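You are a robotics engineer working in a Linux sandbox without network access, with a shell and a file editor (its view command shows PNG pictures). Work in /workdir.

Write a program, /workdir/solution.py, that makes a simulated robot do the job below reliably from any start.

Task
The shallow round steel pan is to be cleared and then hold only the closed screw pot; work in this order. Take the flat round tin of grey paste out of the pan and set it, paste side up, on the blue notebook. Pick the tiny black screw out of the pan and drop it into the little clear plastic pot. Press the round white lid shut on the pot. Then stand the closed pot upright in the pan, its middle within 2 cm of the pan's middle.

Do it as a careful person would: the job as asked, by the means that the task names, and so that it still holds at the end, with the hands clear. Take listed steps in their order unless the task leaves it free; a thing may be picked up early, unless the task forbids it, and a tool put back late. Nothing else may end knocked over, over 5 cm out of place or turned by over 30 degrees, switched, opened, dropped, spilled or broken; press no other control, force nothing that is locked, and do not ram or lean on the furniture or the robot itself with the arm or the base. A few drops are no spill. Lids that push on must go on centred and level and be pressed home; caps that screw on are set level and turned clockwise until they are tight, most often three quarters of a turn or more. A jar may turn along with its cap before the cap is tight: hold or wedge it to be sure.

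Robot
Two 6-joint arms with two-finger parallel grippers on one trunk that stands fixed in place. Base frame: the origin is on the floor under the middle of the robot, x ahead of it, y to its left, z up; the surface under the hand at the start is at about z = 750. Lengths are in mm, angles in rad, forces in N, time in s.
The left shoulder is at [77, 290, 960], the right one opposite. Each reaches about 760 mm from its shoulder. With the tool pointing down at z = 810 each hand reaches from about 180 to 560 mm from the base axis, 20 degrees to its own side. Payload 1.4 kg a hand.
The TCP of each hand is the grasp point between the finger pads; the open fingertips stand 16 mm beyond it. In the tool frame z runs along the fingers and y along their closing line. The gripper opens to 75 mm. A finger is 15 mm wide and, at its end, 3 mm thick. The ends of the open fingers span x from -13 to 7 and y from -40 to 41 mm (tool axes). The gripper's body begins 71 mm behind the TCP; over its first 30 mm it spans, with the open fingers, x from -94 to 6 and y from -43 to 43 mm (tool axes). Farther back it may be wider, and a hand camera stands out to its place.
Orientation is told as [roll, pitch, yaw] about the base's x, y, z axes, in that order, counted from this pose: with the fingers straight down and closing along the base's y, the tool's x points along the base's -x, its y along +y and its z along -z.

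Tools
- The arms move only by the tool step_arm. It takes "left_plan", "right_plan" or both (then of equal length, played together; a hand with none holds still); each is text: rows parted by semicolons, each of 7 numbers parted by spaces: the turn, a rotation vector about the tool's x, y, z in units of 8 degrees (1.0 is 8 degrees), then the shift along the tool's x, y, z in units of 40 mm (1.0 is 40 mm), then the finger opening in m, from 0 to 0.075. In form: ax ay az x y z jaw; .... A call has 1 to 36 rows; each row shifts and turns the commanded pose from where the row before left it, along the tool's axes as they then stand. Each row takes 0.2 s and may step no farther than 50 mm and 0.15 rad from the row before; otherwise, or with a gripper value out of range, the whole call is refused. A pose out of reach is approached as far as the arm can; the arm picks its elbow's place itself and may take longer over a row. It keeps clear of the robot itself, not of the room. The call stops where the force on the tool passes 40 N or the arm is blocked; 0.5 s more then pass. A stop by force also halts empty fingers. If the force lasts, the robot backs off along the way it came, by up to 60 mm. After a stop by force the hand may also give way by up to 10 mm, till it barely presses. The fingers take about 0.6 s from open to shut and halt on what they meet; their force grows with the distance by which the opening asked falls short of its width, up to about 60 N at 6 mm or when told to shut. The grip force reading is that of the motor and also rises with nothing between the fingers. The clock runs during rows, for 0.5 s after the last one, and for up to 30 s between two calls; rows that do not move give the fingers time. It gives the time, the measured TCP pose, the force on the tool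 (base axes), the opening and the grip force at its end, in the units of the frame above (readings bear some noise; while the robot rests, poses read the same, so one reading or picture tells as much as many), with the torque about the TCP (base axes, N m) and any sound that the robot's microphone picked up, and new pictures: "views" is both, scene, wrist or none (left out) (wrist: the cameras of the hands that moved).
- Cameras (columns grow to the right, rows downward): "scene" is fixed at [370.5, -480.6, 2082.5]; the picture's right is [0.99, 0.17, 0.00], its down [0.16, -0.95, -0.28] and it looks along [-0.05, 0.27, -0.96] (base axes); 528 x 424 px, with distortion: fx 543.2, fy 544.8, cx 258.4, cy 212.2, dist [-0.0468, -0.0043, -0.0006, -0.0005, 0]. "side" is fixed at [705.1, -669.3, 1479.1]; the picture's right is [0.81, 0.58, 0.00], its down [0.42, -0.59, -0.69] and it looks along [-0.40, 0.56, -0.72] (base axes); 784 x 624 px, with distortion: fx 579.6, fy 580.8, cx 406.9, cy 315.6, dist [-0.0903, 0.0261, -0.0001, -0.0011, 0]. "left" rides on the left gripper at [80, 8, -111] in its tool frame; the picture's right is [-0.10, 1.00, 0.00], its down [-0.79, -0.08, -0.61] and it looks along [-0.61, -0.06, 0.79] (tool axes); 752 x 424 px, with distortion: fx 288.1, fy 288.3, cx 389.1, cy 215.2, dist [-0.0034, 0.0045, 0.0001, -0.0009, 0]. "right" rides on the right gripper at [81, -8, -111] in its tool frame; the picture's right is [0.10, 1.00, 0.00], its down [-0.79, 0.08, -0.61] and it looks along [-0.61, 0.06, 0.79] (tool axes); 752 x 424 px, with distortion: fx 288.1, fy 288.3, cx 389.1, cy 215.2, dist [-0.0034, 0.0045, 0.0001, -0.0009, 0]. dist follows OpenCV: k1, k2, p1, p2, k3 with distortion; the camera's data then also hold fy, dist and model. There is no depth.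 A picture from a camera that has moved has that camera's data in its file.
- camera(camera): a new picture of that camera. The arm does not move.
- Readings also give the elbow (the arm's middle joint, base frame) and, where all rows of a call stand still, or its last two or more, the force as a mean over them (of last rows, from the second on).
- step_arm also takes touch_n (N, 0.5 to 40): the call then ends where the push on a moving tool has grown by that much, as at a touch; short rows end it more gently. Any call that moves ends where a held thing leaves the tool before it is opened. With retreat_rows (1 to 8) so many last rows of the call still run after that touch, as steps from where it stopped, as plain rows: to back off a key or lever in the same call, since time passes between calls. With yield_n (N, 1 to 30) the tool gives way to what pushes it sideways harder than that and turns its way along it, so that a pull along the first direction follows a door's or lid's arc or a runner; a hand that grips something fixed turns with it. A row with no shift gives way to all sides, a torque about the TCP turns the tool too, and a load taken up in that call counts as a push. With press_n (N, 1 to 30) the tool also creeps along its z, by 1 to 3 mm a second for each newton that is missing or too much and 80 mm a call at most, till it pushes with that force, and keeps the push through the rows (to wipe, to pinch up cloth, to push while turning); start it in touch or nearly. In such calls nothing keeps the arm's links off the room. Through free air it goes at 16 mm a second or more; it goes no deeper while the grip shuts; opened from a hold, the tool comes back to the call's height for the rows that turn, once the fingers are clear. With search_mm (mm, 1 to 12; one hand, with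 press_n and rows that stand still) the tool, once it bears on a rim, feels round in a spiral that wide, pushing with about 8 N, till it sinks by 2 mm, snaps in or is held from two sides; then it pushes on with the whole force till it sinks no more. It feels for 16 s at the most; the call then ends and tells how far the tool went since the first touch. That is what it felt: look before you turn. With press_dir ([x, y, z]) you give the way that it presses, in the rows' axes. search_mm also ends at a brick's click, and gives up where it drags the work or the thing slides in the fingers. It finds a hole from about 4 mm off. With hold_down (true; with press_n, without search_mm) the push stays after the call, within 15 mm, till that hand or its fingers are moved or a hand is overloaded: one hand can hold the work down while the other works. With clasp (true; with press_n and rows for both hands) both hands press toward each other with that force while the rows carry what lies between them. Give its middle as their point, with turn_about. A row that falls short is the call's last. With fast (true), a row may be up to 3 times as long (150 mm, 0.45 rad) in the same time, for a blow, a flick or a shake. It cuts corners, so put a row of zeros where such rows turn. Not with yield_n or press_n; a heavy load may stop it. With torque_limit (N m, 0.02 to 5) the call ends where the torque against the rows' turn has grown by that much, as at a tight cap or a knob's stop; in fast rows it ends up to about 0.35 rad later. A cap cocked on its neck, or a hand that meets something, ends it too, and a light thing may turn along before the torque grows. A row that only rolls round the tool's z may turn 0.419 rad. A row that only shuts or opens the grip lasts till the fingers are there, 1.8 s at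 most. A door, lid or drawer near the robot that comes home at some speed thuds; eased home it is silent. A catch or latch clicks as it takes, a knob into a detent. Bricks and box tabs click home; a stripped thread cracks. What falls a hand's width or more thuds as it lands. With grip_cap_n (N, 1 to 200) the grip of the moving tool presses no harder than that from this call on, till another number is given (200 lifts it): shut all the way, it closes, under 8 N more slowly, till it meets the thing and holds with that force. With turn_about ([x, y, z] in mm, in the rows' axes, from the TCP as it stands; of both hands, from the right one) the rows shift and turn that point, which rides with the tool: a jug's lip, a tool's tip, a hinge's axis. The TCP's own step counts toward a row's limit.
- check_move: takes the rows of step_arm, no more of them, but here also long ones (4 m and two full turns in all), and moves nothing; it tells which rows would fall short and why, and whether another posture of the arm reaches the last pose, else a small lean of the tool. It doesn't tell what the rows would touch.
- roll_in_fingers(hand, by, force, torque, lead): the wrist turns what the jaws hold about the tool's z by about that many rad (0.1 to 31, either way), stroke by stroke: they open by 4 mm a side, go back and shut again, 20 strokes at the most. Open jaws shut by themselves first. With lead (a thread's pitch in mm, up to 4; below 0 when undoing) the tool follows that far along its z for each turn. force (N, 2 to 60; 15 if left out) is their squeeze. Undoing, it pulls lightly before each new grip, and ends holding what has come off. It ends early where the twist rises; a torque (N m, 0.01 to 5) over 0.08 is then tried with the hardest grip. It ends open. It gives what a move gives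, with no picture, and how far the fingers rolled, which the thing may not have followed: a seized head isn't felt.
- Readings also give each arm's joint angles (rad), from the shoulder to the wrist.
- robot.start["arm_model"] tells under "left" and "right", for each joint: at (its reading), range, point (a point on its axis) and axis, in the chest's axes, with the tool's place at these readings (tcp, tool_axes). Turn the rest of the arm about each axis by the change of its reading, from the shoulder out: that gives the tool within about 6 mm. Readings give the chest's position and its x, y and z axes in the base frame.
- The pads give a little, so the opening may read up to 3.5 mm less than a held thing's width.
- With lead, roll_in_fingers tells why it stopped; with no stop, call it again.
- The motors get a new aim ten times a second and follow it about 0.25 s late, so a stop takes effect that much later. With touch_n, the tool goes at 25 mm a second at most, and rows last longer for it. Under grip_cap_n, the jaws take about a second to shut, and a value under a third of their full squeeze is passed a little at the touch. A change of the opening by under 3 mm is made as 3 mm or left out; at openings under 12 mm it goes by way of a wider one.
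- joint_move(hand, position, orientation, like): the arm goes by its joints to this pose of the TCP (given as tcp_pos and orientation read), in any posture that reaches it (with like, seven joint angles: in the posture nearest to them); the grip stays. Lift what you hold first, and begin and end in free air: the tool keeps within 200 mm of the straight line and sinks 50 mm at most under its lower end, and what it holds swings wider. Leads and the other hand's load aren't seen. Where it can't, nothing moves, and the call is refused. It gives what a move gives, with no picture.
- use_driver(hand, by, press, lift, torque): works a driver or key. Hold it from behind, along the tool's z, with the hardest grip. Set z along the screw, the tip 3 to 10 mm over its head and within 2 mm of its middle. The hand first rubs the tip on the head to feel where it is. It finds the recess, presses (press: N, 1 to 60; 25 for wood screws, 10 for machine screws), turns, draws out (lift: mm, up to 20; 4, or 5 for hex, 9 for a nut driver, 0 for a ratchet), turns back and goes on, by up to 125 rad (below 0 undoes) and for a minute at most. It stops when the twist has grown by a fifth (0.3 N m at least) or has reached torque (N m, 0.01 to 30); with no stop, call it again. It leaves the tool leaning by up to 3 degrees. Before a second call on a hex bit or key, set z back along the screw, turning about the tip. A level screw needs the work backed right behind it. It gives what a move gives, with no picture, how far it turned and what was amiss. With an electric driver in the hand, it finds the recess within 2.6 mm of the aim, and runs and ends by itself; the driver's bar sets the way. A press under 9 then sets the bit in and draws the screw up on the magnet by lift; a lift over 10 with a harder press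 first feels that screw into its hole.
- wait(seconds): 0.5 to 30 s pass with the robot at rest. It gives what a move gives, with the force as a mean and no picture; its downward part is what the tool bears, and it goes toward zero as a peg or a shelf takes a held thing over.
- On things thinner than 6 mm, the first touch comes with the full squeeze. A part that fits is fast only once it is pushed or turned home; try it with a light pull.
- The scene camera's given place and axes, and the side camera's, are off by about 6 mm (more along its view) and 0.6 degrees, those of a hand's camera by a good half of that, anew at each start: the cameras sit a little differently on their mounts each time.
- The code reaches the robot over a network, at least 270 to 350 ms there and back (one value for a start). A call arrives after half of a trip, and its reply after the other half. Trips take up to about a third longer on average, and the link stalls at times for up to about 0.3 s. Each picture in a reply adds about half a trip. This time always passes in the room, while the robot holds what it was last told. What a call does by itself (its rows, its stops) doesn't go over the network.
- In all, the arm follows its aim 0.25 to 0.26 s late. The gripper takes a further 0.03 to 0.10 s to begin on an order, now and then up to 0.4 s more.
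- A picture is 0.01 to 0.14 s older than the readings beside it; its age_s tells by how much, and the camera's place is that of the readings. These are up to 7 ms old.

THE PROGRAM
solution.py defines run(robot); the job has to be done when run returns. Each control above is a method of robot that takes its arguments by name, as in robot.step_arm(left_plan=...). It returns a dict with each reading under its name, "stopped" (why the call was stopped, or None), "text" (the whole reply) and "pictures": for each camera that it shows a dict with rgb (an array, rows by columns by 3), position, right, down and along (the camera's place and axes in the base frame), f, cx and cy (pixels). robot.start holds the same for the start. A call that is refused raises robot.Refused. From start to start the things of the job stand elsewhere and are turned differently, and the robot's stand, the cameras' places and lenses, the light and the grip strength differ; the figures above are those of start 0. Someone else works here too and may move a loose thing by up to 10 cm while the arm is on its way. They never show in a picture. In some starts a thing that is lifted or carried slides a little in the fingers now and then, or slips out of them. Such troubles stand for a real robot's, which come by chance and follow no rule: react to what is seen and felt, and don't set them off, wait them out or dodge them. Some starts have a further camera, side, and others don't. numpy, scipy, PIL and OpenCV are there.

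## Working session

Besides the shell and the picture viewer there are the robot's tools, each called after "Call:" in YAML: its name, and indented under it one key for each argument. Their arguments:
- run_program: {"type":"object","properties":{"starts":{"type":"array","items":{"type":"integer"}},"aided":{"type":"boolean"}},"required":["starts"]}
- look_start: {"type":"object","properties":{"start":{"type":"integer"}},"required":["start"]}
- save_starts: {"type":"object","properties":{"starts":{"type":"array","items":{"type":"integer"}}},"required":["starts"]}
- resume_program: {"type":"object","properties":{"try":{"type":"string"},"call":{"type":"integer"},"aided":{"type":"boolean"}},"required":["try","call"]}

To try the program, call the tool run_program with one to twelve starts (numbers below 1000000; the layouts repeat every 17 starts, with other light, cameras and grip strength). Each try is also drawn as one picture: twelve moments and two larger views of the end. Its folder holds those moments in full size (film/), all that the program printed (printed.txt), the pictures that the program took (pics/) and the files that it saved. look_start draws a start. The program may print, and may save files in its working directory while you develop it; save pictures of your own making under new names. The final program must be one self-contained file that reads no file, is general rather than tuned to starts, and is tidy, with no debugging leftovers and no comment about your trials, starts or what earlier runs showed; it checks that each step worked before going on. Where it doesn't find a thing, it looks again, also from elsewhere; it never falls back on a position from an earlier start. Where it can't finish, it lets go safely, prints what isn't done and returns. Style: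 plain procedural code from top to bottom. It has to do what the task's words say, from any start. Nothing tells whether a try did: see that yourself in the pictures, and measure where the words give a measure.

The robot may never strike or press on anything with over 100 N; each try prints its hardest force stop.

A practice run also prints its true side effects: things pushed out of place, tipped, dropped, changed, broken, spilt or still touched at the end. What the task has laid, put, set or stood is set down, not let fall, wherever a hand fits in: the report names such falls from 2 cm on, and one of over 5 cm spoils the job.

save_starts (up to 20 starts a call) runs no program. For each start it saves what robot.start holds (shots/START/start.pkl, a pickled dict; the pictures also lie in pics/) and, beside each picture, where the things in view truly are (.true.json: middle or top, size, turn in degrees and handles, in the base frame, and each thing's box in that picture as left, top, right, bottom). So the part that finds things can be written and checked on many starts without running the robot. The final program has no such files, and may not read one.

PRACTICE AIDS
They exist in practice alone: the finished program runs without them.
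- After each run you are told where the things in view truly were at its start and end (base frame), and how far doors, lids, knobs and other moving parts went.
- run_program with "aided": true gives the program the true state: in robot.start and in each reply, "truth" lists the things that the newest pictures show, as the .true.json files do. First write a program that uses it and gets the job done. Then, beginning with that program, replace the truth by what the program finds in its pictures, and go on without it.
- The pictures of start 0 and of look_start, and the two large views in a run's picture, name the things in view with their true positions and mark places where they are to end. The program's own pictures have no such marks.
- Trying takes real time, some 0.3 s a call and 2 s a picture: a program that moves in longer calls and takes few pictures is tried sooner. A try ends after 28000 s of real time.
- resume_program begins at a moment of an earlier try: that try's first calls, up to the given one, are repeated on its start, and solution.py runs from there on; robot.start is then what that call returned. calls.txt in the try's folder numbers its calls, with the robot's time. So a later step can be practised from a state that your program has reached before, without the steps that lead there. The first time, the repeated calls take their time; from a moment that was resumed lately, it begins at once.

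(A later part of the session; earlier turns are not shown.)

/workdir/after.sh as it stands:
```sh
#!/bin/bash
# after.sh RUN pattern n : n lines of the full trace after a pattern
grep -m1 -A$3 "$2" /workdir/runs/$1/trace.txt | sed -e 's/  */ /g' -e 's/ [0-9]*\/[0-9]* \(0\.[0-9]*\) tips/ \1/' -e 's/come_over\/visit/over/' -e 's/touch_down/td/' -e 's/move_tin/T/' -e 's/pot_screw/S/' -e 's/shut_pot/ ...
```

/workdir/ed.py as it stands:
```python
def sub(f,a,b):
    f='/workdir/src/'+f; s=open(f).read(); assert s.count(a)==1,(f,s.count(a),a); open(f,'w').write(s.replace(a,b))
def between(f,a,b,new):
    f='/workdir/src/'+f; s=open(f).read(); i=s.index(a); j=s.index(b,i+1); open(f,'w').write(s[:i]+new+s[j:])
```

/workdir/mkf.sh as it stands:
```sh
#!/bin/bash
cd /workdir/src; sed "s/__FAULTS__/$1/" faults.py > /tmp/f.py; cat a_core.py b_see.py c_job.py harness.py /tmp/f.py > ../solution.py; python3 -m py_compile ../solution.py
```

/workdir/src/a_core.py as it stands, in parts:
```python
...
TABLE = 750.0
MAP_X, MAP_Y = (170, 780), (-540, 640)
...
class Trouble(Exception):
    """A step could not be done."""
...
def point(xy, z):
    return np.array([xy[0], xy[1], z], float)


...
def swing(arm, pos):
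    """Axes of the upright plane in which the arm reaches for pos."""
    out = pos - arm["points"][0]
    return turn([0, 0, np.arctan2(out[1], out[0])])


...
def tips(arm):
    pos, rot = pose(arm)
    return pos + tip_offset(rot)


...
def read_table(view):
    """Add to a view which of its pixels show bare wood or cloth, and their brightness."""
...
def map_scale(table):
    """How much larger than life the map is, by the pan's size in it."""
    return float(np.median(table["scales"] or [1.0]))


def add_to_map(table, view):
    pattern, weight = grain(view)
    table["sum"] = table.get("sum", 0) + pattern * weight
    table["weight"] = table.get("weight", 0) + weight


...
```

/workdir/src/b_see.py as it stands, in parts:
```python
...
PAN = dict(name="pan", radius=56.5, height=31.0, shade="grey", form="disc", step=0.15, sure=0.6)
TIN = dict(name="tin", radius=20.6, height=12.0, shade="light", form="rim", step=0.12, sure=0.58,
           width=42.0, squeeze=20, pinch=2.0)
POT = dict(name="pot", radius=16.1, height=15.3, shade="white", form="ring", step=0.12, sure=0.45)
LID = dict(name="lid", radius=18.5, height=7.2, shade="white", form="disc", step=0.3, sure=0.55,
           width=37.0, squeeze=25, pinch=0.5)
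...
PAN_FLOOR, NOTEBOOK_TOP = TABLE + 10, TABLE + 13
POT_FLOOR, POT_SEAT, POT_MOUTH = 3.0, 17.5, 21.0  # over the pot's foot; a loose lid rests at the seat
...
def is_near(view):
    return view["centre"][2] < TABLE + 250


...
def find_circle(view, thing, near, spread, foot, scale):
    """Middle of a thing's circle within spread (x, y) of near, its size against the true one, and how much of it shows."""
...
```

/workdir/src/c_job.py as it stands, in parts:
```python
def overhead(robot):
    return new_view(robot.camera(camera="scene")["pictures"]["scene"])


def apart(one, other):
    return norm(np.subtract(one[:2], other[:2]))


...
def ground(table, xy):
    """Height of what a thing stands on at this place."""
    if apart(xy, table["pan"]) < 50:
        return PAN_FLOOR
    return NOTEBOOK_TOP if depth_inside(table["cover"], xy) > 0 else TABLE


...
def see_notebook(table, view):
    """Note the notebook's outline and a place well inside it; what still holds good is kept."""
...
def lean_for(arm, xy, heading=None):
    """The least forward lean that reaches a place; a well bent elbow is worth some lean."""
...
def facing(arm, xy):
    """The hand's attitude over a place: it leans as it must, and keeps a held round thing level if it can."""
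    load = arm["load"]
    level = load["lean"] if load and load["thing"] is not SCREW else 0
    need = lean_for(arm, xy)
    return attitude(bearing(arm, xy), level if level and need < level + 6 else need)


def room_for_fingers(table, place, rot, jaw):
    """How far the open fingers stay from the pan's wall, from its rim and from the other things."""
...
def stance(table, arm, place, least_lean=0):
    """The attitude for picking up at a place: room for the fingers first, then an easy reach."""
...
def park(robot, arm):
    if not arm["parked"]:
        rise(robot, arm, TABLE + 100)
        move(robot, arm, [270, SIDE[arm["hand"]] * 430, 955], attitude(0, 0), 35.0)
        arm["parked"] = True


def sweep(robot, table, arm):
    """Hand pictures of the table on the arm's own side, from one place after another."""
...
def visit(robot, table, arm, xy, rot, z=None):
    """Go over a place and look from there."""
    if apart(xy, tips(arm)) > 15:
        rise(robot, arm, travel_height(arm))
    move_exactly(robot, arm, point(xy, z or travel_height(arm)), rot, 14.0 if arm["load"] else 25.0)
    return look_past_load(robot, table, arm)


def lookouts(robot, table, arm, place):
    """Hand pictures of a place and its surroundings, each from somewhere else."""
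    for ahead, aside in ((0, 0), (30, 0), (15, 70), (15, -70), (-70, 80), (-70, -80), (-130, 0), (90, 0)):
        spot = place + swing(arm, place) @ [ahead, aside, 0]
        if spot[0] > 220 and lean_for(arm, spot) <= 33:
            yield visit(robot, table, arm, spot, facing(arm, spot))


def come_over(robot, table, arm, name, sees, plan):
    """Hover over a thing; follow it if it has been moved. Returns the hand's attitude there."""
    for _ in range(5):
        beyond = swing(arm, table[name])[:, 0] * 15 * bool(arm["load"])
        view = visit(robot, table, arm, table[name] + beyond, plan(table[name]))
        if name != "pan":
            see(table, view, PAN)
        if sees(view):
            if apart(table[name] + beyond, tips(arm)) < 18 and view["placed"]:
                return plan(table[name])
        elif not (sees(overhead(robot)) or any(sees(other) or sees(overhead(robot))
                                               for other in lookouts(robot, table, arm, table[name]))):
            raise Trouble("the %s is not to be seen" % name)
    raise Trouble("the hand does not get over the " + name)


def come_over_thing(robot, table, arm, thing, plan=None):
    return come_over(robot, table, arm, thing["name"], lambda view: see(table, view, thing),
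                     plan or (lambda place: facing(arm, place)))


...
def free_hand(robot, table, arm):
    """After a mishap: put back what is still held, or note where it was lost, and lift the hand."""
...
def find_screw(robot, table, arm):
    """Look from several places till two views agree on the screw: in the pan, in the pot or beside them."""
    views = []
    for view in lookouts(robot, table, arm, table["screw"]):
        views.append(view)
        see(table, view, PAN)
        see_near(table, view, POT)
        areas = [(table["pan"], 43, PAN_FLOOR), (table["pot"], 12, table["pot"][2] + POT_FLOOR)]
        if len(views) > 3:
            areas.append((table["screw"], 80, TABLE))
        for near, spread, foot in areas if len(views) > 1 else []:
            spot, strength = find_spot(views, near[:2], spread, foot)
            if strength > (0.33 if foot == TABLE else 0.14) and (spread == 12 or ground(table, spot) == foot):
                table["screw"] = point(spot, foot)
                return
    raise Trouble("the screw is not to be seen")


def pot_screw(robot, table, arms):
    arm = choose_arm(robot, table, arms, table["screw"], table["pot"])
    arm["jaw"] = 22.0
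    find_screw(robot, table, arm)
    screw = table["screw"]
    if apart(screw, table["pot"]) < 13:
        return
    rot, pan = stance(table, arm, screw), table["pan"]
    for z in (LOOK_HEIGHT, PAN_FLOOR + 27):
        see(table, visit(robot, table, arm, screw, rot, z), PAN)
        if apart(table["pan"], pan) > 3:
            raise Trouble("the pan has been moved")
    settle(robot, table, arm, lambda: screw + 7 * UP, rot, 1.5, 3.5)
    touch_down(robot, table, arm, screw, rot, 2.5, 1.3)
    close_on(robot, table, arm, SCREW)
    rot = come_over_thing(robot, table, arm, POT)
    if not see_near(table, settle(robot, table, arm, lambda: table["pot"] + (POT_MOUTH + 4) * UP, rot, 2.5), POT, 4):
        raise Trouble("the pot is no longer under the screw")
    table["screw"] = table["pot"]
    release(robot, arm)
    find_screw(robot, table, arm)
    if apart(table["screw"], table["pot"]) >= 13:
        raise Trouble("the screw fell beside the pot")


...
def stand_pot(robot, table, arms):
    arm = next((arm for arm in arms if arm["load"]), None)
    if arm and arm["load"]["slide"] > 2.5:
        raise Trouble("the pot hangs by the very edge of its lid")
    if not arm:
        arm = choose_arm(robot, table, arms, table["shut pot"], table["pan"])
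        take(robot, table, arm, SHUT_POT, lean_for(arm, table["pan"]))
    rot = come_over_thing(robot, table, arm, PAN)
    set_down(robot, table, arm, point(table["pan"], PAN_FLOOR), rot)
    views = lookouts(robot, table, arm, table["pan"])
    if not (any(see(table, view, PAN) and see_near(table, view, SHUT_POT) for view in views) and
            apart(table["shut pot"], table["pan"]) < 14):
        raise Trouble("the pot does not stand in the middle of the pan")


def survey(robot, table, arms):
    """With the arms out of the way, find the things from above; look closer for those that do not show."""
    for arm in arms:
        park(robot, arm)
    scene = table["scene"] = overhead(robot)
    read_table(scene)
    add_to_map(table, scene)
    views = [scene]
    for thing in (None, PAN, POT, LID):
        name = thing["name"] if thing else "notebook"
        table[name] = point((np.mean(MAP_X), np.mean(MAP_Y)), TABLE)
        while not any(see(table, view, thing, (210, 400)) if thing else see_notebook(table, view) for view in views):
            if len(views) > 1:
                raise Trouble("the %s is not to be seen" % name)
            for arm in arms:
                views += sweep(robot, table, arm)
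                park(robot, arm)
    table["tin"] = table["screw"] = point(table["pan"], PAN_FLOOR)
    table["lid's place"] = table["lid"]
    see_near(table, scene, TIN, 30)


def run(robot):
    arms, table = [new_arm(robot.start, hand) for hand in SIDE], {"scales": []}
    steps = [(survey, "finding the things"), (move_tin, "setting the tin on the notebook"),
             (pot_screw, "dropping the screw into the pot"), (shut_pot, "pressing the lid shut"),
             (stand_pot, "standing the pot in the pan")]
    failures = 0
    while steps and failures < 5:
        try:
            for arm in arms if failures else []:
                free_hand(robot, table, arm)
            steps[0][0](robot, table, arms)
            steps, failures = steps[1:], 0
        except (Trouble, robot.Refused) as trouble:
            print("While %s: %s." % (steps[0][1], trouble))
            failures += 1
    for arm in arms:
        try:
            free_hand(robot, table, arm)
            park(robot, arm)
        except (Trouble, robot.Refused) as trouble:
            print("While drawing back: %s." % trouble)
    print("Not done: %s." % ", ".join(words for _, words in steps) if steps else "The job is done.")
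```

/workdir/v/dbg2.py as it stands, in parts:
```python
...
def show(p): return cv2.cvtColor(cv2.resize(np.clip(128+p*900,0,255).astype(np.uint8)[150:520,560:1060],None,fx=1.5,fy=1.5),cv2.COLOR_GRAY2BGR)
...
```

```bash
cd /workdir && python3 - <<'E'
from ed import *
between('c_job.py','def see_near(','def see_notebook(','''def candidate(table, view, thing, near, spread, foot):
    middle, size, score = find_circle(view, thing, near[:2], spread, foot, map_scale(table))
    if thing is LID and apart(middle, table["pot"]) < 25:
        score -= 0.28  # the open pot looks much like its lid
    return point(middle, foot), size, score


def see_near(table, view, thing, spread=12):
    """Look for a thing close to its last place, and note where it is."""
    name = thing["name"]
    place, size, score = candidate(table, view, thing, table[name], spread, table[name][2])
    found = score > thing["sure"] and abs(size - 1) < 0.06
    if found:
        table[name] = place
    if found and thing is PAN and score > 0.7 and is_near(view):
        table["scales"].append(size * map_scale(table))
    return found


def see(table, view, thing, spread=130):
    """Look for a thing near its last place, then all around on whatever it may stand."""
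    if spread == 130 and see_near(table, view, thing):
        return True
    near, best = table[thing["name"]], thing["sure"] + 0.05
    areas = [(near, spread, TABLE)]
    if thing is not PAN:
        areas += [(table["pan"], 30, PAN_FLOOR), (near, spread, NOTEBOOK_TOP)]
    if thing is LID:
        areas += [(table["pot"], 8, table["pot"][2] + POT_SEAT)]
    for centre, reach, foot in areas:
        place, size, score = candidate(table, view, thing, centre, reach, foot)
        score -= 3 * max(abs(size - 1) - 0.03, 0)
        if score > best and (thing is PAN or reach == 8 or ground(table, place) == foot):
            table[thing["name"]], best = place, score
    return best > thing["sure"] + 0.05


''')
E
./mkf.sh "['move pan','move notebook','move pot','move lid']"
```

```text
(no output)
```

Call:
run_program:
  starts: [138,139,140,141,142,143,144,145]
  aided: true

```text
start 138: the program ran to its end; ended at 484 s after 168 calls; force stops 0; side effects: none; picture: runs/020_start138/film.png
truly, at the start (base frame, mm): thermal paste tin middle [400.0, 3.0, 766.0], turned 90.0 degrees; notebook middle [303.0, -222.0, 756.0], turned 74.0 degrees; screw pot middle [352.0, 205.0, 761.0], turned 57.0 degrees; parts dish top [400.0, 20.0, 760.0], turned 90.0 degrees; screw pot lid middle [320.0, 140.0, 754.0], turned 90.0 degrees; steel parts dish middle [400.0, 20.0, 766.0], turned 90.0 degrees; paste spreader middle [560.0, -83.0, 754.0], turned 94.0 degrees; cleaning cloth middle [565.0, -342.0, 751.0], its own corners [[645.0, -381.0, 751.0], [643.0, -381.0, 752.0], [485.0, -377.0, 752.0], [486.0, -378.0, 751.0]], 54% lying open; laptop charging plug middle [635.0, 239.0, 755.0], turned -180.0 degrees
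truly, at the end (base frame, mm): thermal paste tin middle [327.0, -226.0, 769.0], turned 33.0 degrees; notebook middle [303.0, -222.0, 756.0], turned 74.0 degrees; screw pot middle [352.0, 205.0, 761.0], turned 57.0 degrees; parts dish top [400.0, 20.0, 760.0], turned 90.0 degrees; screw pot lid middle [320.0, 140.0, 754.0], turned 90.0 degrees; cleaning cloth middle [565.0, -342.0, 751.0], its own corners [[645.0, -381.0, 751.0], [643.0, -381.0, 752.0], [485.0, -377.0, 752.0], [486.0, -378.0, 751.0]], 54% lying open; charger lead middle [621.0, 448.0, 753.0]
truly, parts that move: test button slides from 0 (shut) to 2 (open) mm: -0 at the start, -0 to -0 on the way, -0 at the end; erase button slides from 0 (shut) to 2 (open) mm: -0 at the start, -0 to -0 on the way, -0 at the end
While dropping the screw into the pot: the screw is not in the fingers.
While dropping the screw into the pot: the screw is not in the fingers.
While dropping the screw into the pot: the screw is not in the fingers.
While dropping the screw into the pot: the screw is not in the fingers.
While dropping the screw into the pot: the screw is not in the fingers.
Not done: dropping the screw into the pot, pressing the lid shut, standing the pot in the pan.
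cpu 35

start 139: the program ran to its end; ended at 563 s after 219 calls; force stops 0; side effects: none; picture: runs/020_start139/film.png
truly, at the start (base frame, mm): thermal paste tin middle [400.0, 3.0, 766.0], turned 90.0 degrees; notebook middle [337.0, -263.0, 756.0], turned -104.0 degrees; screw pot middle [485.0, 252.0, 761.0], turned 25.0 degrees; parts dish top [400.0, 20.0, 760.0], turned 90.0 degrees; steel parts dish middle [400.0, 20.0, 766.0], turned 90.0 degrees; screw pot lid middle [320.0, 140.0, 754.0], turned 90.0 degrees; paste spreader middle [560.0, -83.0, 754.0], turned 94.0 degrees; cleaning cloth middle [565.0, -342.0, 751.0], its own corners [[645.0, -381.0, 751.0], [643.0, -381.0, 752.0], [485.0, -377.0, 752.0], [486.0, -378.0, 751.0]], 54% lying open
truly, at the end (base frame, mm): thermal paste tin middle [377.0, -262.0, 769.0], turned 25.0 degrees; notebook middle [337.0, -263.0, 756.0], turned -104.0 degrees; screw pot middle [401.0, 19.0, 771.0], turned -17.0 degrees; parts dish top [400.0, 20.0, 761.0], turned 90.0 degrees; test button middle [590.0, 562.0, 785.0], slid to -0.0 (shut 0.0, open 2.0); cleaning cloth middle [565.0, -342.0, 751.0], its own corners [[645.0, -381.0, 751.0], [643.0, -381.0, 752.0], [485.0, -377.0, 752.0], [486.0, -378.0, 751.0]], 54% lying open; charger lead middle [621.0, 448.0, 753.0]; erase button middle [614.0, 562.0, 785.0], slid to -0.0 (shut 0.0, open 2.0); drive tester middle [575.0, 625.0, 768.0], turned 90.0 degrees; laptop charging plug middle [635.0, 239.0, 755.0], turned -180.0 degrees
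truly, parts that move: test button slides from 0 (shut) to 2 (open) mm: -0 at the start, -0 to -0 on the way, -0 at the end; erase button slides from 0 (shut) to 2 (open) mm: -0 at the start, -0 to -0 on the way, -0 at the end
While pressing the lid shut: the lid does not hold on the pot.
   [call 177 t=457.0] heard: snap
While standing the pot in the pan: the pot hangs by the very edge of its lid.
The job is done.
cpu 45

start 140: the program ran to its end; ended at 456 s after 172 calls; force stops 0; side effects: none; picture: runs/020_start140/film.png
truly, at the start (base frame, mm): thermal paste tin middle [450.0, 3.0, 766.0], turned 90.0 degrees; notebook middle [430.0, -174.0, 757.0], turned 92.0 degrees; screw pot middle [530.0, 238.0, 761.0], turned 35.0 degrees; parts dish top [450.0, 20.0, 760.0], turned 90.0 degrees; screw pot lid middle [370.0, 140.0, 754.0], turned 90.0 degrees; steel parts dish middle [450.0, 20.0, 766.0], turned 90.0 degrees; cleaning cloth middle [615.0, -342.0, 751.0], its own corners [[695.0, -381.0, 751.0], [693.0, -381.0, 752.0], [535.0, -377.0, 752.0], [536.0, -378.0, 751.0]], 54% lying open; laptop charging plug middle [685.0, 239.0, 755.0], turned -180.0 degrees
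truly, at the end (base frame, mm): thermal paste tin middle [475.0, -155.0, 769.0], turned 43.0 degrees; notebook middle [430.0, -174.0, 757.0], turned 92.0 degrees; screw pot middle [450.0, 20.0, 771.0], turned 5.0 degrees; parts dish top [450.0, 20.0, 761.0], turned 90.0 degrees; cleaning cloth middle [615.0, -342.0, 751.0], its own corners [[695.0, -381.0, 751.0], [693.0, -381.0, 752.0], [535.0, -377.0, 752.0], [536.0, -378.0, 751.0]], 54% lying open; test button middle [640.0, 562.0, 785.0], slid to -0.0 (shut 0.0, open 2.0); drive tester middle [625.0, 625.0, 768.0], turned 90.0 degrees; erase button middle [664.0, 562.0, 785.0], slid to -0.0 (shut 0.0, open 2.0); charger lead middle [671.0, 448.0, 753.0]
truly, parts that move: test button slides from 0 (shut) to 2 (open) mm: -0 at the start, -0 to -0 on the way, -0 at the end; erase button slides from 0 (shut) to 2 (open) mm: -0 at the start, -0 to -0 on the way, -0 at the end
   [call 150 t=395.1] heard: snap
The job is done.
cpu 38

start 141: the program ran to its end; ended at 351 s after 117 calls; force stops 0; side effects: none; picture: runs/020_start141/film.png
truly, at the start (base frame, mm): thermal paste tin middle [500.0, 53.0, 766.0], turned 90.0 degrees; notebook middle [460.0, -205.0, 756.0], turned 78.0 degrees; screw pot middle [466.0, 297.0, 761.0], turned 84.0 degrees; parts dish top [500.0, 70.0, 760.0], turned 90.0 degrees; screw pot lid middle [420.0, 190.0, 754.0], turned 90.0 degrees; steel parts dish middle [500.0, 70.0, 766.0], turned 90.0 degrees; paste spreader middle [660.0, -32.0, 754.0], turned 94.0 degrees
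truly, at the end (base frame, mm): thermal paste tin middle [429.0, -193.0, 769.0], turned 80.0 degrees; notebook middle [460.0, -205.0, 756.0], turned 78.0 degrees; cover screw middle [500.0, 88.0, 762.0], turned 90.0 degrees; screw pot middle [466.0, 297.0, 761.0], turned 84.0 degrees; parts dish top [500.0, 70.0, 760.0], turned 90.0 degrees; screw pot lid middle [420.0, 190.0, 754.0], turned 90.0 degrees
While dropping the screw into the pot: the screw is not in the fingers.
While dropping the screw into the pot: the screw is not to be seen.
While dropping the screw into the pot: the screw is not to be seen.
While dropping the screw into the pot: the screw is not to be seen.
While dropping the screw into the pot: the screw is not to be seen.
Not done: dropping the screw into the pot, pressing the lid shut, standing the pot in the pan.
cpu 30

start 142: the program ran to its end; ended at 307 s after 122 calls; force stops 0; side effects: none; picture: runs/020_start142/film.png
truly, at the start (base frame, mm): thermal paste tin middle [500.0, 3.0, 766.0], turned 90.0 degrees; notebook middle [420.0, -182.0, 756.0], turned -102.0 degrees; screw pot middle [481.0, 178.0, 761.0], turned -119.0 degrees; parts dish top [500.0, 20.0, 760.0], turned 90.0 degrees; screw pot lid middle [420.0, 140.0, 754.0], turned 90.0 degrees; steel parts dish middle [500.0, 20.0, 766.0], turned 90.0 degrees; paste spreader middle [660.0, -82.0, 754.0], turned 94.0 degrees; laptop charging plug middle [735.0, 239.0, 755.0], turned -180.0 degrees
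truly, at the end (base frame, mm): thermal paste tin middle [447.0, -196.0, 769.0], turned 86.0 degrees; notebook middle [420.0, -182.0, 756.0], turned -102.0 degrees; screw pot middle [501.0, 22.0, 771.0], turned -135.0 degrees; parts dish top [500.0, 20.0, 761.0], turned 90.0 degrees
truly, parts that move: test button slides from 0 (shut) to 2 (open) mm: -0 at the start, -0 to -0 on the way, -0 at the end; erase button slides from 0 (shut) to 2 (open) mm: -0 at the start, -0 to -0 on the way, -0 at the end
   [call 106 t=262.7] heard: snap
The job is done.
cpu 25

start 143: the program ran to its end; ended at 356 s after 127 calls; force stops 0; side effects: none; picture: runs/020_start143/film.png
truly, at the start (base frame, mm): thermal paste tin middle [450.0, 53.0, 766.0], turned 90.0 degrees; notebook middle [333.0, -190.0, 756.0], turned -140.0 degrees; screw pot middle [442.0, 242.0, 761.0], turned -156.0 degrees; parts dish top [450.0, 70.0, 760.0], turned 90.0 degrees; screw pot lid middle [370.0, 190.0, 754.0], turned 90.0 degrees; steel parts dish middle [450.0, 70.0, 766.0], turned 90.0 degrees; paste spreader middle [610.0, -32.0, 754.0], turned 94.0 degrees
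truly, at the end (base frame, mm): thermal paste tin middle [349.0, -238.0, 769.0], turned 31.0 degrees; notebook middle [333.0, -190.0, 756.0], turned -140.0 degrees; screw pot middle [453.0, 68.0, 771.0], turned 179.0 degrees; parts dish top [450.0, 70.0, 761.0], turned 90.0 degrees; cleaning cloth middle [615.0, -292.0, 751.0], its own corners [[695.0, -331.0, 751.0], [694.0, -331.0, 752.0], [535.0, -327.0, 752.0], [536.0, -328.0, 751.0]], 54% lying open; screw pot lid middle [453.0, 68.0, 781.0], turned 78.0 degrees; steel parts dish middle [450.0, 70.0, 766.0], turned 90.0 degrees; test button middle [640.0, 612.0, 785.0], slid to -0.0 (shut 0.0, open 2.0)
truly, parts that move: test button slides from 0 (shut) to 2 (open) mm: -0 at the start, -0 to -0 on the way, -0 at the end; erase button slides from 0 (shut) to 2 (open) mm: -0 at the start, -0 to -0 on the way, -0 at the end
   [call 110 t=307.1] heard: snap
The job is done.
cpu 27

start 144: the program ran to its end; ended at 413 s after 151 calls; force stops 0; side effects: none; picture: runs/020_start144/film.png
truly, at the start (base frame, mm): thermal paste tin middle [500.0, 3.0, 766.0], turned 90.0 degrees; notebook middle [430.0, -187.0, 756.0], turned 69.0 degrees; screw pot middle [480.0, 240.0, 761.0], turned -52.0 degrees; parts dish top [500.0, 20.0, 760.0], turned 90.0 degrees; screw pot lid middle [420.0, 140.0, 754.0], turned 90.0 degrees; steel parts dish middle [500.0, 20.0, 766.0], turned 90.0 degrees
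truly, at the end (base frame, mm): thermal paste tin middle [475.0, -185.0, 769.0], turned 41.0 degrees; notebook middle [430.0, -187.0, 756.0], turned 69.0 degrees; screw pot middle [500.0, 18.0, 771.0], turned -76.0 degrees; parts dish top [500.0, 20.0, 761.0], turned 90.0 degrees
truly, parts that move: test button slides from 0 (shut) to 2 (open) mm: -0 at the start, -0 to -0 on the way, -0 at the end; erase button slides from 0 (shut) to 2 (open) mm: -0 at the start, -0 to -0 on the way, -0 at the end
   [call 113 t=312.2] heard: snap
While standing the pot in the pan: the pot hangs by the very edge of its lid.
The job is done.
cpu 33

start 145: the program ran to its end; ended at 348 s after 139 calls; force stops 0; side effects: none; picture: runs/020_start145/film.png
truly, at the start (base frame, mm): thermal paste tin middle [450.0, 3.0, 766.0], turned 90.0 degrees; notebook middle [393.0, -265.0, 756.0], turned -48.0 degrees; screw pot middle [438.0, 131.0, 761.0], turned -119.0 degrees; parts dish top [450.0, 20.0, 760.0], turned 90.0 degrees; screw pot lid middle [370.0, 140.0, 754.0], turned 90.0 degrees; steel parts dish middle [450.0, 20.0, 766.0], turned 90.0 degrees; paste spreader middle [610.0, -83.0, 754.0], turned 94.0 degrees
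truly, at the end (base frame, mm): thermal paste tin middle [450.0, 3.0, 766.0], turned 90.0 degrees; notebook middle [393.0, -265.0, 756.0], turned -48.0 degrees; screw pot middle [438.0, 131.0, 761.0], turned -119.0 degrees; parts dish top [450.0, 20.0, 760.0], turned 90.0 degrees; screw pot lid middle [370.0, 140.0, 754.0], turned 90.0 degrees; cleaning cloth middle [615.0, -342.0, 751.0], its own corners [[695.0, -381.0, 751.0], [693.0, -381.0, 752.0], [535.0, -377.0, 752.0], [536.0, -378.0, 751.0]], 54% lying open; test button middle [640.0, 562.0, 785.0], slid to -0.0 (shut 0.0, open 2.0); drive tester middle [625.0, 625.0, 768.0], turned 90.0 degrees
truly, parts that move: test button slides from 0 (shut) to 2 (open) mm: -0 at the start, -0 to -0 on the way, -0 at the end
While setting the tin on the notebook: the tin is not to be seen.
While setting the tin on the notebook: the tin is not to be seen.
While setting the tin on the notebook: the tin is not to be seen.
While setting the tin on the notebook: the tin is not to be seen.
While setting the tin on the notebook: the tin is not to be seen.
Not done: setting the tin on the notebook, dropping the screw into the pot, pressing the lid shut, standing the pot in the pan.
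cpu 26
```

```bash
cd /workdir && ./after.sh 020_start138 'pot_screw' 60
```

```text
 38 l S/choose_arm/make_ready/sweep 0.58 [426.2 156.3 900.2] l7 g75.0 |
 40 l S/choose_arm/make_ready/sweep 0.81 [332.5 150.3 882.7] l12 g75.0 |
 42 l S/find 0.74 [493.3 -6.2 819.9] l14 g21.6 |
 pan 12 f750 -> [405.2 16.8] r0.996 s0.63
 pot 12 f750 -> [395.2 267.6] r1.000 s0.00
 44 l S/find 0.82 [519. -26.8 818.2] l20 g21.6 |
 pan 12 f750 -> [405.9 16.1] r0.980 s0.27
 pan 130 f750 -> [487.9 -30.5] r0.988 s0.37
 pot 12 f750 -> [395.2 267.6] r1.000 s0.00
 spot n2 43 f760 -> [362.7 10.3] s0.00
 spot n2 12 f753 -> [395.7 276.6] s0.00
 46 l S/find 0.76 [546.6 34.6 816.3] l18 g21.6 |
 pan 12 f750 -> [404.8 16.9] r1.003 s0.36
 pan 130 f750 -> [404.8 16.9] r1.003 s0.36
 pot 12 f750 -> [395.2 267.6] r1.000 s0.00
 spot n3 43 f760 -> [362.7 10.3] s0.00
 spot n3 12 f753 -> [395.7 276.6] s0.00
 48 l S/find 0.74 [468.8 -75. 818. ] l18 g21.6 |
 pan 12 f750 -> [405.1 17. ] r0.998 s0.28
 pan 130 f750 -> [487.2 -52.4] r1.003 s0.42
 pot 12 f750 -> [395.2 267.6] r1.000 s0.00
 spot n4 43 f760 -> [362.7 10.3] s0.00
 spot n4 12 f753 -> [395.7 276.6] s0.00
 spot n4 80 f750 -> [509.9 -56.3] s0.37
 50 l S/visit 0.81 [508.9 -56.7 822.1] l24 g21.6 |
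 pan 12 f750 -> [406.2 5.8] r1.000 s0.02
 pan 130 f750 -> [489. -42.3] r1.007 s0.36
 52 l S/visit 0.81 [511.1 -56.3 787.4] l24 g21.6 |
 pan 12 f750 -> [404.8 17.1] r1.002 s0.25
 pan 130 f750 -> [478.5 -32. ] r1.003 s0.26
 54 l S/settle 0.74 [511.3 -57. 761.1] l24 g21.6 |
 56 l S/settle 0.79 [511.9 -57.6 761.5] l24 g21.6 |
 58 l S/settle 0.79 [509.8 -56.1 758.8] l23 g21.6 |
 60 l S/td 0.72 [510.7 -56.9 750.4] l23 g21.6 |
>>> While dropping the screw into the pot: the screw is not in the fingers.
 67 l S/find 0.85 [507.8 -58.8 815.4] l24 g22.1 |
 pan 12 f750 -> [402.2 5.8] r1.000 s0.02
 pan 130 f750 -> [486.7 -44. ] r0.985 s0.37
 pot 12 f750 -> [395.2 267.6] r1.000 s0.00
 70 l S/find 0.86 [533.1 -77.2 823. ] l30 g22.1 |
 pan 12 f750 -> [393.2 4.8] r1.000 s0.00
 pan 130 f750 -> [488. -44.] r0.990 s0.29
 pot 12 f750 -> [395.2 267.6] r1.000 s0.00
 spot n2 43 f760 -> [362.7 10.3] s0.00
 spot n2 12 f753 -> [395.7 276.6] s0.00
 72 l S/find 0.78 [566. -13.6 828.1] l28 g22.1 |
 pan 12 f750 -> [393.2 4.8] r1.000 s0.00
 pan 130 f750 -> [494.2 -35. ] r0.995 s0.27
 pot 12 f750 -> [395.2 267.6] r1.000 s0.00
 spot n3 43 f760 -> [362.7 10.3] s0.00
 spot n3 12 f753 -> [395.7 276.6] s0.00
 74 l S/find 0.76 [ 482.8 -122.5 824.2] l28 g22.1 |
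 pan 12 f750 -> [393.2 4.8] r1.000 s0.00
 pan 130 f750 -> [ 487.3 -108. ] r1.004 s0.32
 pot 12 f750 -> [395.2 267.6] r1.000 s0.00
 spot n4 43 f760 -> [362.7 10.3] s0.00
 spot n4 12 f753 -> [395.7 276.6] s0.00
 spot n4 80 f750 -> [509.9 -56.8] s0.38
 76 l S/visit 0.86 [507.7 -56.6 818.1] l24 g22.1 |
 pan 12 f750 -> [401.3 4.7] r1.002 s0.02
 pan 130 f750 -> [488.8 -42.1] r0.999 s0.33
```

```bash
cd /workdir && ./after.sh 020_start145 'INJECTED' 45
```

```text
>>> INJECTED shift of pan [-17.9 -93.3 0. ]
>>> INJECTED shift of notebook [-17.7 -93.3 0. ]
 5 r T/choose_arm/make_ready/sweep 0.84 [ 415. -168.6 910.3] l9 g75.0 | tin[450, 3, 766]/0 book[393, -265, 756]/0 pot[438, 131, 761]/0 pan[450, 20, 76
 7 r T/choose_arm/make_ready/sweep 0.86 [ 334.4 -151.1 887.6] l12 g75.0 |
 9 r T/take/over 0.90 [415.9 -80.4 804.9] l2 g55.0 |
 pan 12 f750 -> [409.4 -64.7] r0.994 s-0.01
 pan 130 f750 -> [436.9 18.2] r1.008 s0.47
 tin 12 f760 -> [413.4 -67.3] r1.026 s0.16
 tin 130 f750 -> [495.7 26.1] r1.005 s0.43
 tin 30 f760 -> [435.6 -52.3] r1.035 s0.26
 tin 130 f763 -> [412.2 9.4] r1.247 s0.44
 tin (scene) 12 f760 -> [407.9 -79.5] r0.985 s0.28
 tin (scene) 130 f750 -> [357.1 0.1] r1.030 s0.44
 tin (scene) 30 f760 -> [419.6 -96.4] r0.965 s0.29
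 tin (scene) 130 f763 -> [ 288.1 -121.7] r0.972 s0.63
 12 r T/take/come_over/lookouts 0.96 [419.3 -75.9 819.8] l3 g55.0 |
 tin 12 f760 -> [413.3 -65.9] r1.015 s0.17
 tin 130 f750 -> [496.8 26.6] r0.986 s0.42
 tin 30 f760 -> [435.3 -52.4] r1.021 s0.26
 tin 130 f763 -> [427. -13.2] r0.937 s0.47
 tin (scene) 12 f760 -> [417. -87.2] r1.028 s0.28
 tin (scene) 130 f750 -> [331.4 34.5] r0.981 s0.44
 tin (scene) 30 f760 -> [417.9 -89.7] r0.995 s0.32
 tin (scene) 130 f763 -> [335.3 31.1] r0.971 s0.44
 15 r T/take/come_over/lookouts 0.95 [440.2 -60.4 814.5] l3 g55.0 | screw[450, 38, 762]/0
 tin 12 f760 -> [415.7 -65.6] r0.988 s0.19
 tin 130 f750 -> [432.5 -5.5] r1.019 s0.63
 tin 30 f760 -> [415.7 -49. ] r1.004 s0.29
 tin 130 f763 -> [428.6 -13.3] r0.952 s0.69
 tin (scene) 12 f760 -> [412.2 -62.2] r1.032 s0.19
 tin (scene) 130 f750 -> [309.1 -94.3] r1.000 s0.65
 tin (scene) 30 f760 -> [444.7 -72. ] r0.996 s0.33
 tin (scene) 130 f763 -> [313.5 -95.5] r0.987 s0.66
 19 r T/take/over 0.91 [310.8 -95. 822.3] l3 g55.0 |
 pan 12 f750 -> [423.7 -62.1] r1.013 s-0.00
 pan 130 f750 -> [437.2 18.4] r1.019 s0.40
 tin 12 f750 -> [306.4 -88.4] r1.026 s0.11
 tin 130 f750 -> [391.4 -8.7] r1.011 s0.44
 tin 30 f760 -> [430.3 -48.8] r1.006 s0.34
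 tin 130 f763 -> [433.8 -0.4] r0.992 s0.86
 tin (scene) 12 f750 -> [308.1 -96.8] r0.968 s0.24
 tin (scene) 130 f750 -> [434.9 3.2] r0.987 s0.50
 tin (scene) 30 f760 -> [423.5 -53.2] r0.968 s0.33
 tin (scene) 130 f763 -> [437.4 0.3] r0.971 s0.46
 22 r T/take/come_over/lookouts 0.93 [309.4 -95.1 821.4] l3 g55.0 |
 tin 12 f750 -> [306.2 -90.4] r1.002 s0.11
```

```bash
cd /workdir && grep INJECTED runs/020_start141/trace.txt; ./after.sh 020_start141 'pot_screw' 48 | grep -v 'pot 12\|n. 12'; echo; for s in 139 140 142 143 144; do echo $s; grep -c . runs/020_start$s/trace.txt; grep '>>>' runs/020_start$s/trace.txt | cut -c1-100; done
```

```text
>>> INJECTED shift of pan [ 80.9 -49.7   0. ]
>>> INJECTED shift of notebook [53.6 78.5  0. ]
>>> INJECTED shift of pot [ 27.  -91.1   0. ]
 57 l S/find 0.88 [577.3 24.6 823. ] l28 g21.4 |
 pan 12 f750 -> [494. 75.3] r0.991 s0.47
 pan 130 f750 -> [494. 75.3] r0.991 s0.47
 59 l S/find 0.92 [603.2 11.7 824.6] l33 g21.4 |
 pan 12 f750 -> [505.3 65.6] r1.014 s0.14
 pan 130 f750 -> [567.3 18.3] r0.997 s0.30
 spot n2 43 f760 -> [452.1 67.9] s0.00
 61 l S/find 0.92 [619.7 78.8 821.5] l30 g21.4 |
 pan 12 f750 -> [493.7 75.1] r0.992 s0.38
 pan 130 f750 -> [493.7 75.1] r0.992 s0.38
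 spot n3 43 f760 -> [452.1 67.9] s0.00
 63 l S/find 0.92 [553.8 -43.3 814.2] l29 g21.4 |
 pan 12 f750 -> [494.2 75.1] r0.985 s0.25
 pan 130 f750 -> [560.2 9.6] r1.000 s0.29
 spot n4 43 f760 -> [452.1 67.9] s0.00
 spot n4 80 f750 -> [597.4 1.1] s0.35
 66 l S/visit 0.94 [599.7 0.3 825.8] l34 g21.4 |
 pan 12 f750 -> [505. 65.6] r1.013 s0.10
 pan 130 f750 -> [571.6 7.5] r0.978 s0.29
 68 l S/visit 0.94 [600. 1.8 790.1] l33 g21.4 |
 pan 12 f750 -> [493.6 75.6] r0.995 s0.39
 pan 130 f750 -> [493.6 75.6] r0.995 s0.39
 70 l S/settle 0.86 [597.2 1.8 761.5] l32 g21.4 |
 72 l S/settle 0.87 [597.3 0.4 759.4] l32 g21.4 |
 74 l S/td 0.80 [598.6 0.9 750.3] l32 g21.3 |
>>> While dropping the screw into the pot: the screw is not in the fingers.
 81 l S/find 0.95 [598.4 1.8 818. ] l33 g22.1 |
 pan 12 f750 -> [499.7 62.9] r0.989 s0.14
 pan 130 f750 -> [565.9 17.2] r0.991 s0.32
 83 l S/find 0.87 [577.9 104.6 825.5] l21 g22.1 |
 pan 12 f750 -> [494.1 75.2] r0.992 s0.78
 spot n2 43 f760 -> [451.6 68.7] s0.00
 85 l S/find 0.84 [503.9 -34.2 817.7] l21 g22.1 |
 pan 12 f750 -> [494.3 75.2] r0.999 s0.67
 spot n3 43 f760 -> [480.9 34.9] s0.01
 87 l S/find 0.87 [490.7 62.5 832.1] l10 g22.1 |

139
200
>>> INJECTED shift of pan [-86.5 -39.2   0. ]
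>>> INJECTED shift of notebook [-12.4  94.2   0. ]
>>> INJECTED shift of pot [-36.7 -87.6   0. ]
>>> INJECTED shift of lid [-73.6  60.    0. ]
>>> While pressing the lid shut: the lid does not hold on the pot.
>>>    [call 177 t=457.0] heard: snap
>>> While standing the pot in the pan: the pot hangs by the very edge of its lid.
>>> The job is done.
>>> cpu 45
140
211
>>> INJECTED shift of pan [ 61.3 -72.6   0. ]
>>> INJECTED shift of notebook [-8.  94.7  0. ]
>>> INJECTED shift of pot [ 87.7 -36.5   0. ]
>>> INJECTED shift of lid [ 77.  -55.7   0. ]
>>>    [call 150 t=395.1] heard: snap
>>> The job is done.
>>> cpu 38
142
111
>>> INJECTED shift of pan [-18.6  93.2   0. ]
>>> INJECTED shift of notebook [-36.1  87.9   0. ]
>>> INJECTED shift of pot [82.6 46.9  0. ]
>>> INJECTED shift of lid [-10.1 -94.5   0. ]
>>>    [call 106 t=262.7] heard: snap
>>> The job is done.
>>> cpu 25
143
121
>>> INJECTED shift of pan [-87.4 -37.3   0. ]
>>> INJECTED shift of notebook [91.9 24.1  0. ]
>>> INJECTED shift of pot [42.5 85.   0. ]
>>> INJECTED shift of lid [ 77.6 -54.8   0. ]
>>>    [call 110 t=307.1] heard: snap
>>> The job is done.
>>> cpu 27
144
150
>>> INJECTED shift of pan [-15.7 -93.7   0. ]
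>>> INJECTED shift of notebook [-18.5  93.2   0. ]
>>> INJECTED shift of pot [69.5 64.7  0. ]
>>> INJECTED shift of lid [94.5 -9.4  0. ]
>>>    [call 113 t=312.2] heard: snap
>>> While standing the pot in the pan: the pot hangs by the very edge of its lid.
>>> The job is done.
>>> cpu 33
```

```bash
cd /workdir && python3 - <<'E'
from ed import *
between('c_job.py','def see(table','def see_notebook(','''def see(table, view, thing, spread=130):
    """Look for a thing near its last place, then all around on whatever it may stand."""
    if thing is TIN and not is_near(view):
        return False  # its thin rim does not show from afar
    if spread == 130 and see_near(table, view, thing):
        return True
    near, best = table[thing["name"]], thing["sure"] + 0.05
    areas = [(near, spread, TABLE)]
    if thing is not PAN:
        areas += [(table["pan"], 30, PAN_FLOOR), (near, spread, NOTEBOOK_TOP)]
    if thing is LID:
        areas += [(table["pot"], 8, table["pot"][2] + POT_SEAT)]
    for centre, reach, foot in areas:
        place, size, score = candidate(table, view, thing, centre, reach, foot)
        score -= 3 * max(abs(size - 1) - 0.03, 0)
        if score > best and (thing is PAN or reach == 8 or ground(table, place) == foot):
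            table[thing["name"]], best = place, score
    for name in ("tin", "screw") if thing is PAN else ():
        if table[name][2] == PAN_FLOOR:
            table[name] = table[name] + table["pan"] - near
    return best > thing["sure"] + 0.05


''')
between('c_job.py','def come_over(','def come_over_thing(','''def other_views(robot, table, arm, name):
    """Further pictures for a thing that does not show: from above and from places around its last one."""
    yield overhead(robot)
    for view in lookouts(robot, table, arm, table[name]):
        yield view
        yield overhead(robot)


def come_over(robot, table, arm, name, sees, plan):
    """Hover over a thing; follow it if it has been moved. Returns the hand's attitude there."""
    def shows(view):
        if name != "pan":
            see(table, view, PAN)
        return sees(view)

    for _ in range(5):
        beyond = swing(arm, table[name])[:, 0] * 15 * bool(arm["load"])
        view = visit(robot, table, arm, table[name] + beyond, plan(table[name]))
        if shows(view):
            if apart(table[name] + beyond, tips(arm)) < 18 and view["placed"]:
                return plan(table[name])
        elif not any(shows(other) for other in other_views(robot, table, arm, name)):
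            raise Trouble("the %s is not to be seen" % name)
    raise Trouble("the hand does not get over the " + name)


''')
sub('c_job.py','strength > (0.33 if','strength > (0.45 if')
sub('c_job.py','''    arm["jaw"] = 22.0
    find_screw(robot, table, arm)
''','''    arm["jaw"] = 22.0
    find_screw(robot, table, arm)
''')
sub('c_job.py','''    rot, pan = stance(table, arm, screw), table["pan"]
''','''    rot, pan = stance(table, arm, screw), table["pan"]
    if screw[2] == PAN_FLOOR:  # by the wall, the screw is taken with the fingers' outer edge
        screw = screw + point(pan - screw, 0) / max(apart(pan, screw), 1) * np.clip(-room_for_fingers(table, screw, rot, 22), 0, 6)
''')
between('c_job.py','def survey(','def run(','''def survey(robot, table, arms):
    """With the arms out of the way, find the things from above; look closer for those that do not show."""
    for arm in arms:
        park(robot, arm)
    scene = table["scene"] = overhead(robot)
    read_table(scene)
    add_to_map(table, scene)
    middle, views = (np.mean(MAP_X), np.mean(MAP_Y)), [scene]
    table.update({name: point(middle, TABLE) for name in ("notebook", "pan", "pot", "lid")})
    table["tin"] = table["screw"] = point(middle, PAN_FLOOR)
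    for thing in (None, PAN, POT, LID):
        while not any(see(table, view, thing, (210, 400)) if thing else see_notebook(table, view) for view in views):
            if len(views) > 1:
                raise Trouble("the %s is not to be seen" % (thing["name"] if thing else "notebook"))
            for arm in arms:
                views += sweep(robot, table, arm)
                park(robot, arm)
    table["lid's place"] = table["lid"]


def start_afresh(robot, table, arms):
    """After a mishap: empty the hands, draw them back and note from above what has been moved."""
    for arm in arms:
        free_hand(robot, table, arm)
        park(robot, arm)
    scene = overhead(robot)
    see_notebook(table, scene)
    for thing in (PAN, POT):
        see(table, scene, thing)


''')
sub('c_job.py','''            for arm in arms if failures else []:
                free_hand(robot, table, arm)
''','''            if failures and steps[0][0] is not survey:
                start_afresh(robot, table, arms)
''')
E
grep -n "def lookouts" -A8 src/c_job.py; cat src/faults.py | tail -14
```

```text
209:def lookouts(robot, table, arm, place):
210-    """Hand pictures of a place and its surroundings, each from somewhere else."""
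211-    for ahead, aside in ((0, 0), (30, 0), (15, 70), (15, -70), (-70, 80), (-70, -80), (-130, 0), (90, 0)):
212-        spot = place + swing(arm, place) @ [ahead, aside, 0]
213-        if spot[0] > 220 and lean_for(arm, spot) <= 33:
214-            yield visit(robot, table, arm, spot, facing(arm, spot))
215-
216-
217-def other_views(robot, table, arm, name):
    return _me(robot, arm, tip, rot, stride)
def _shifted(step, names):
    def g(robot, table, arms):
        for n in names:
            if 'move ' + n in FAULTS:
                FAULTS.remove('move ' + n)
                a = np.random.default_rng(int(abs(table[n][0]) * 1000)).uniform(0, 6.28); d = 95 * np.array([np.cos(a), np.sin(a), 0])
                for m in [n] + ['tin', 'screw'] * (n == 'pan' and step.__name__ == 'move_tin'): table[m] = table[m] + d
                if n == 'notebook': table['cover'] = (table['cover'] + d[:2]).astype(np.float32)
                _say('>>> INJECTED shift of', n, d)
        return step(robot, table, arms)
    return g
move_tin = _shifted(move_tin, ['pan', 'notebook']); pot_screw = _shifted(pot_screw, ['pot'])
shut_pot = _shifted(shut_pot, ['lid', 'pot']); stand_pot = _shifted(stand_pot, ['pan'])
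```

```bash
cd /workdir && python3 - <<'E'
from ed import *
between('c_job.py','def lookouts(','def come_over(','''def lookouts(robot, table, arm, name):
    """Hand pictures of a thing's last place and its surroundings, each from somewhere else."""
    for ahead, aside in ((0, 0), (30, 0), (15, 70), (15, -70), (-70, 80), (-70, -80), (-130, 0), (90, 0)):
        spot = table[name] + swing(arm, table[name]) @ [ahead, aside, 0]
        if spot[0] > 220 and lean_for(arm, spot) <= 33:
            yield visit(robot, table, arm, spot, facing(arm, spot))


def other_views(robot, table, arm, name):
    yield overhead(robot)
    for view in lookouts(robot, table, arm, name):
        yield view
        yield overhead(robot)


''')
sub('c_job.py','lookouts(robot, table, arm, table["screw"])','lookouts(robot, table, arm, "screw")')
sub('c_job.py','lookouts(robot, table, arm, table["pan"])','lookouts(robot, table, arm, "pan")')
sub('c_job.py','''    if screw[2] == PAN_FLOOR:  # by the wall, the screw is taken with the fingers' outer edge
        screw = screw + point(pan - screw, 0) / max(apart(pan, screw), 1) * np.clip(-room_for_fingers(table, screw, rot, 22), 0, 6)
''','''    cramped = min(-room_for_fingers(table, screw, rot, arm["jaw"]), 6.0)
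    if cramped > 0 and screw[2] == PAN_FLOOR:  # by the wall, only the fingers' outer edge gets at it
        screw = screw + cramped * point(pan - screw, 0) / apart(pan, screw)
''')
E
./mkf.sh "['move pan','move notebook','move pot','move lid','screw']"
```

```text
(no output)
```

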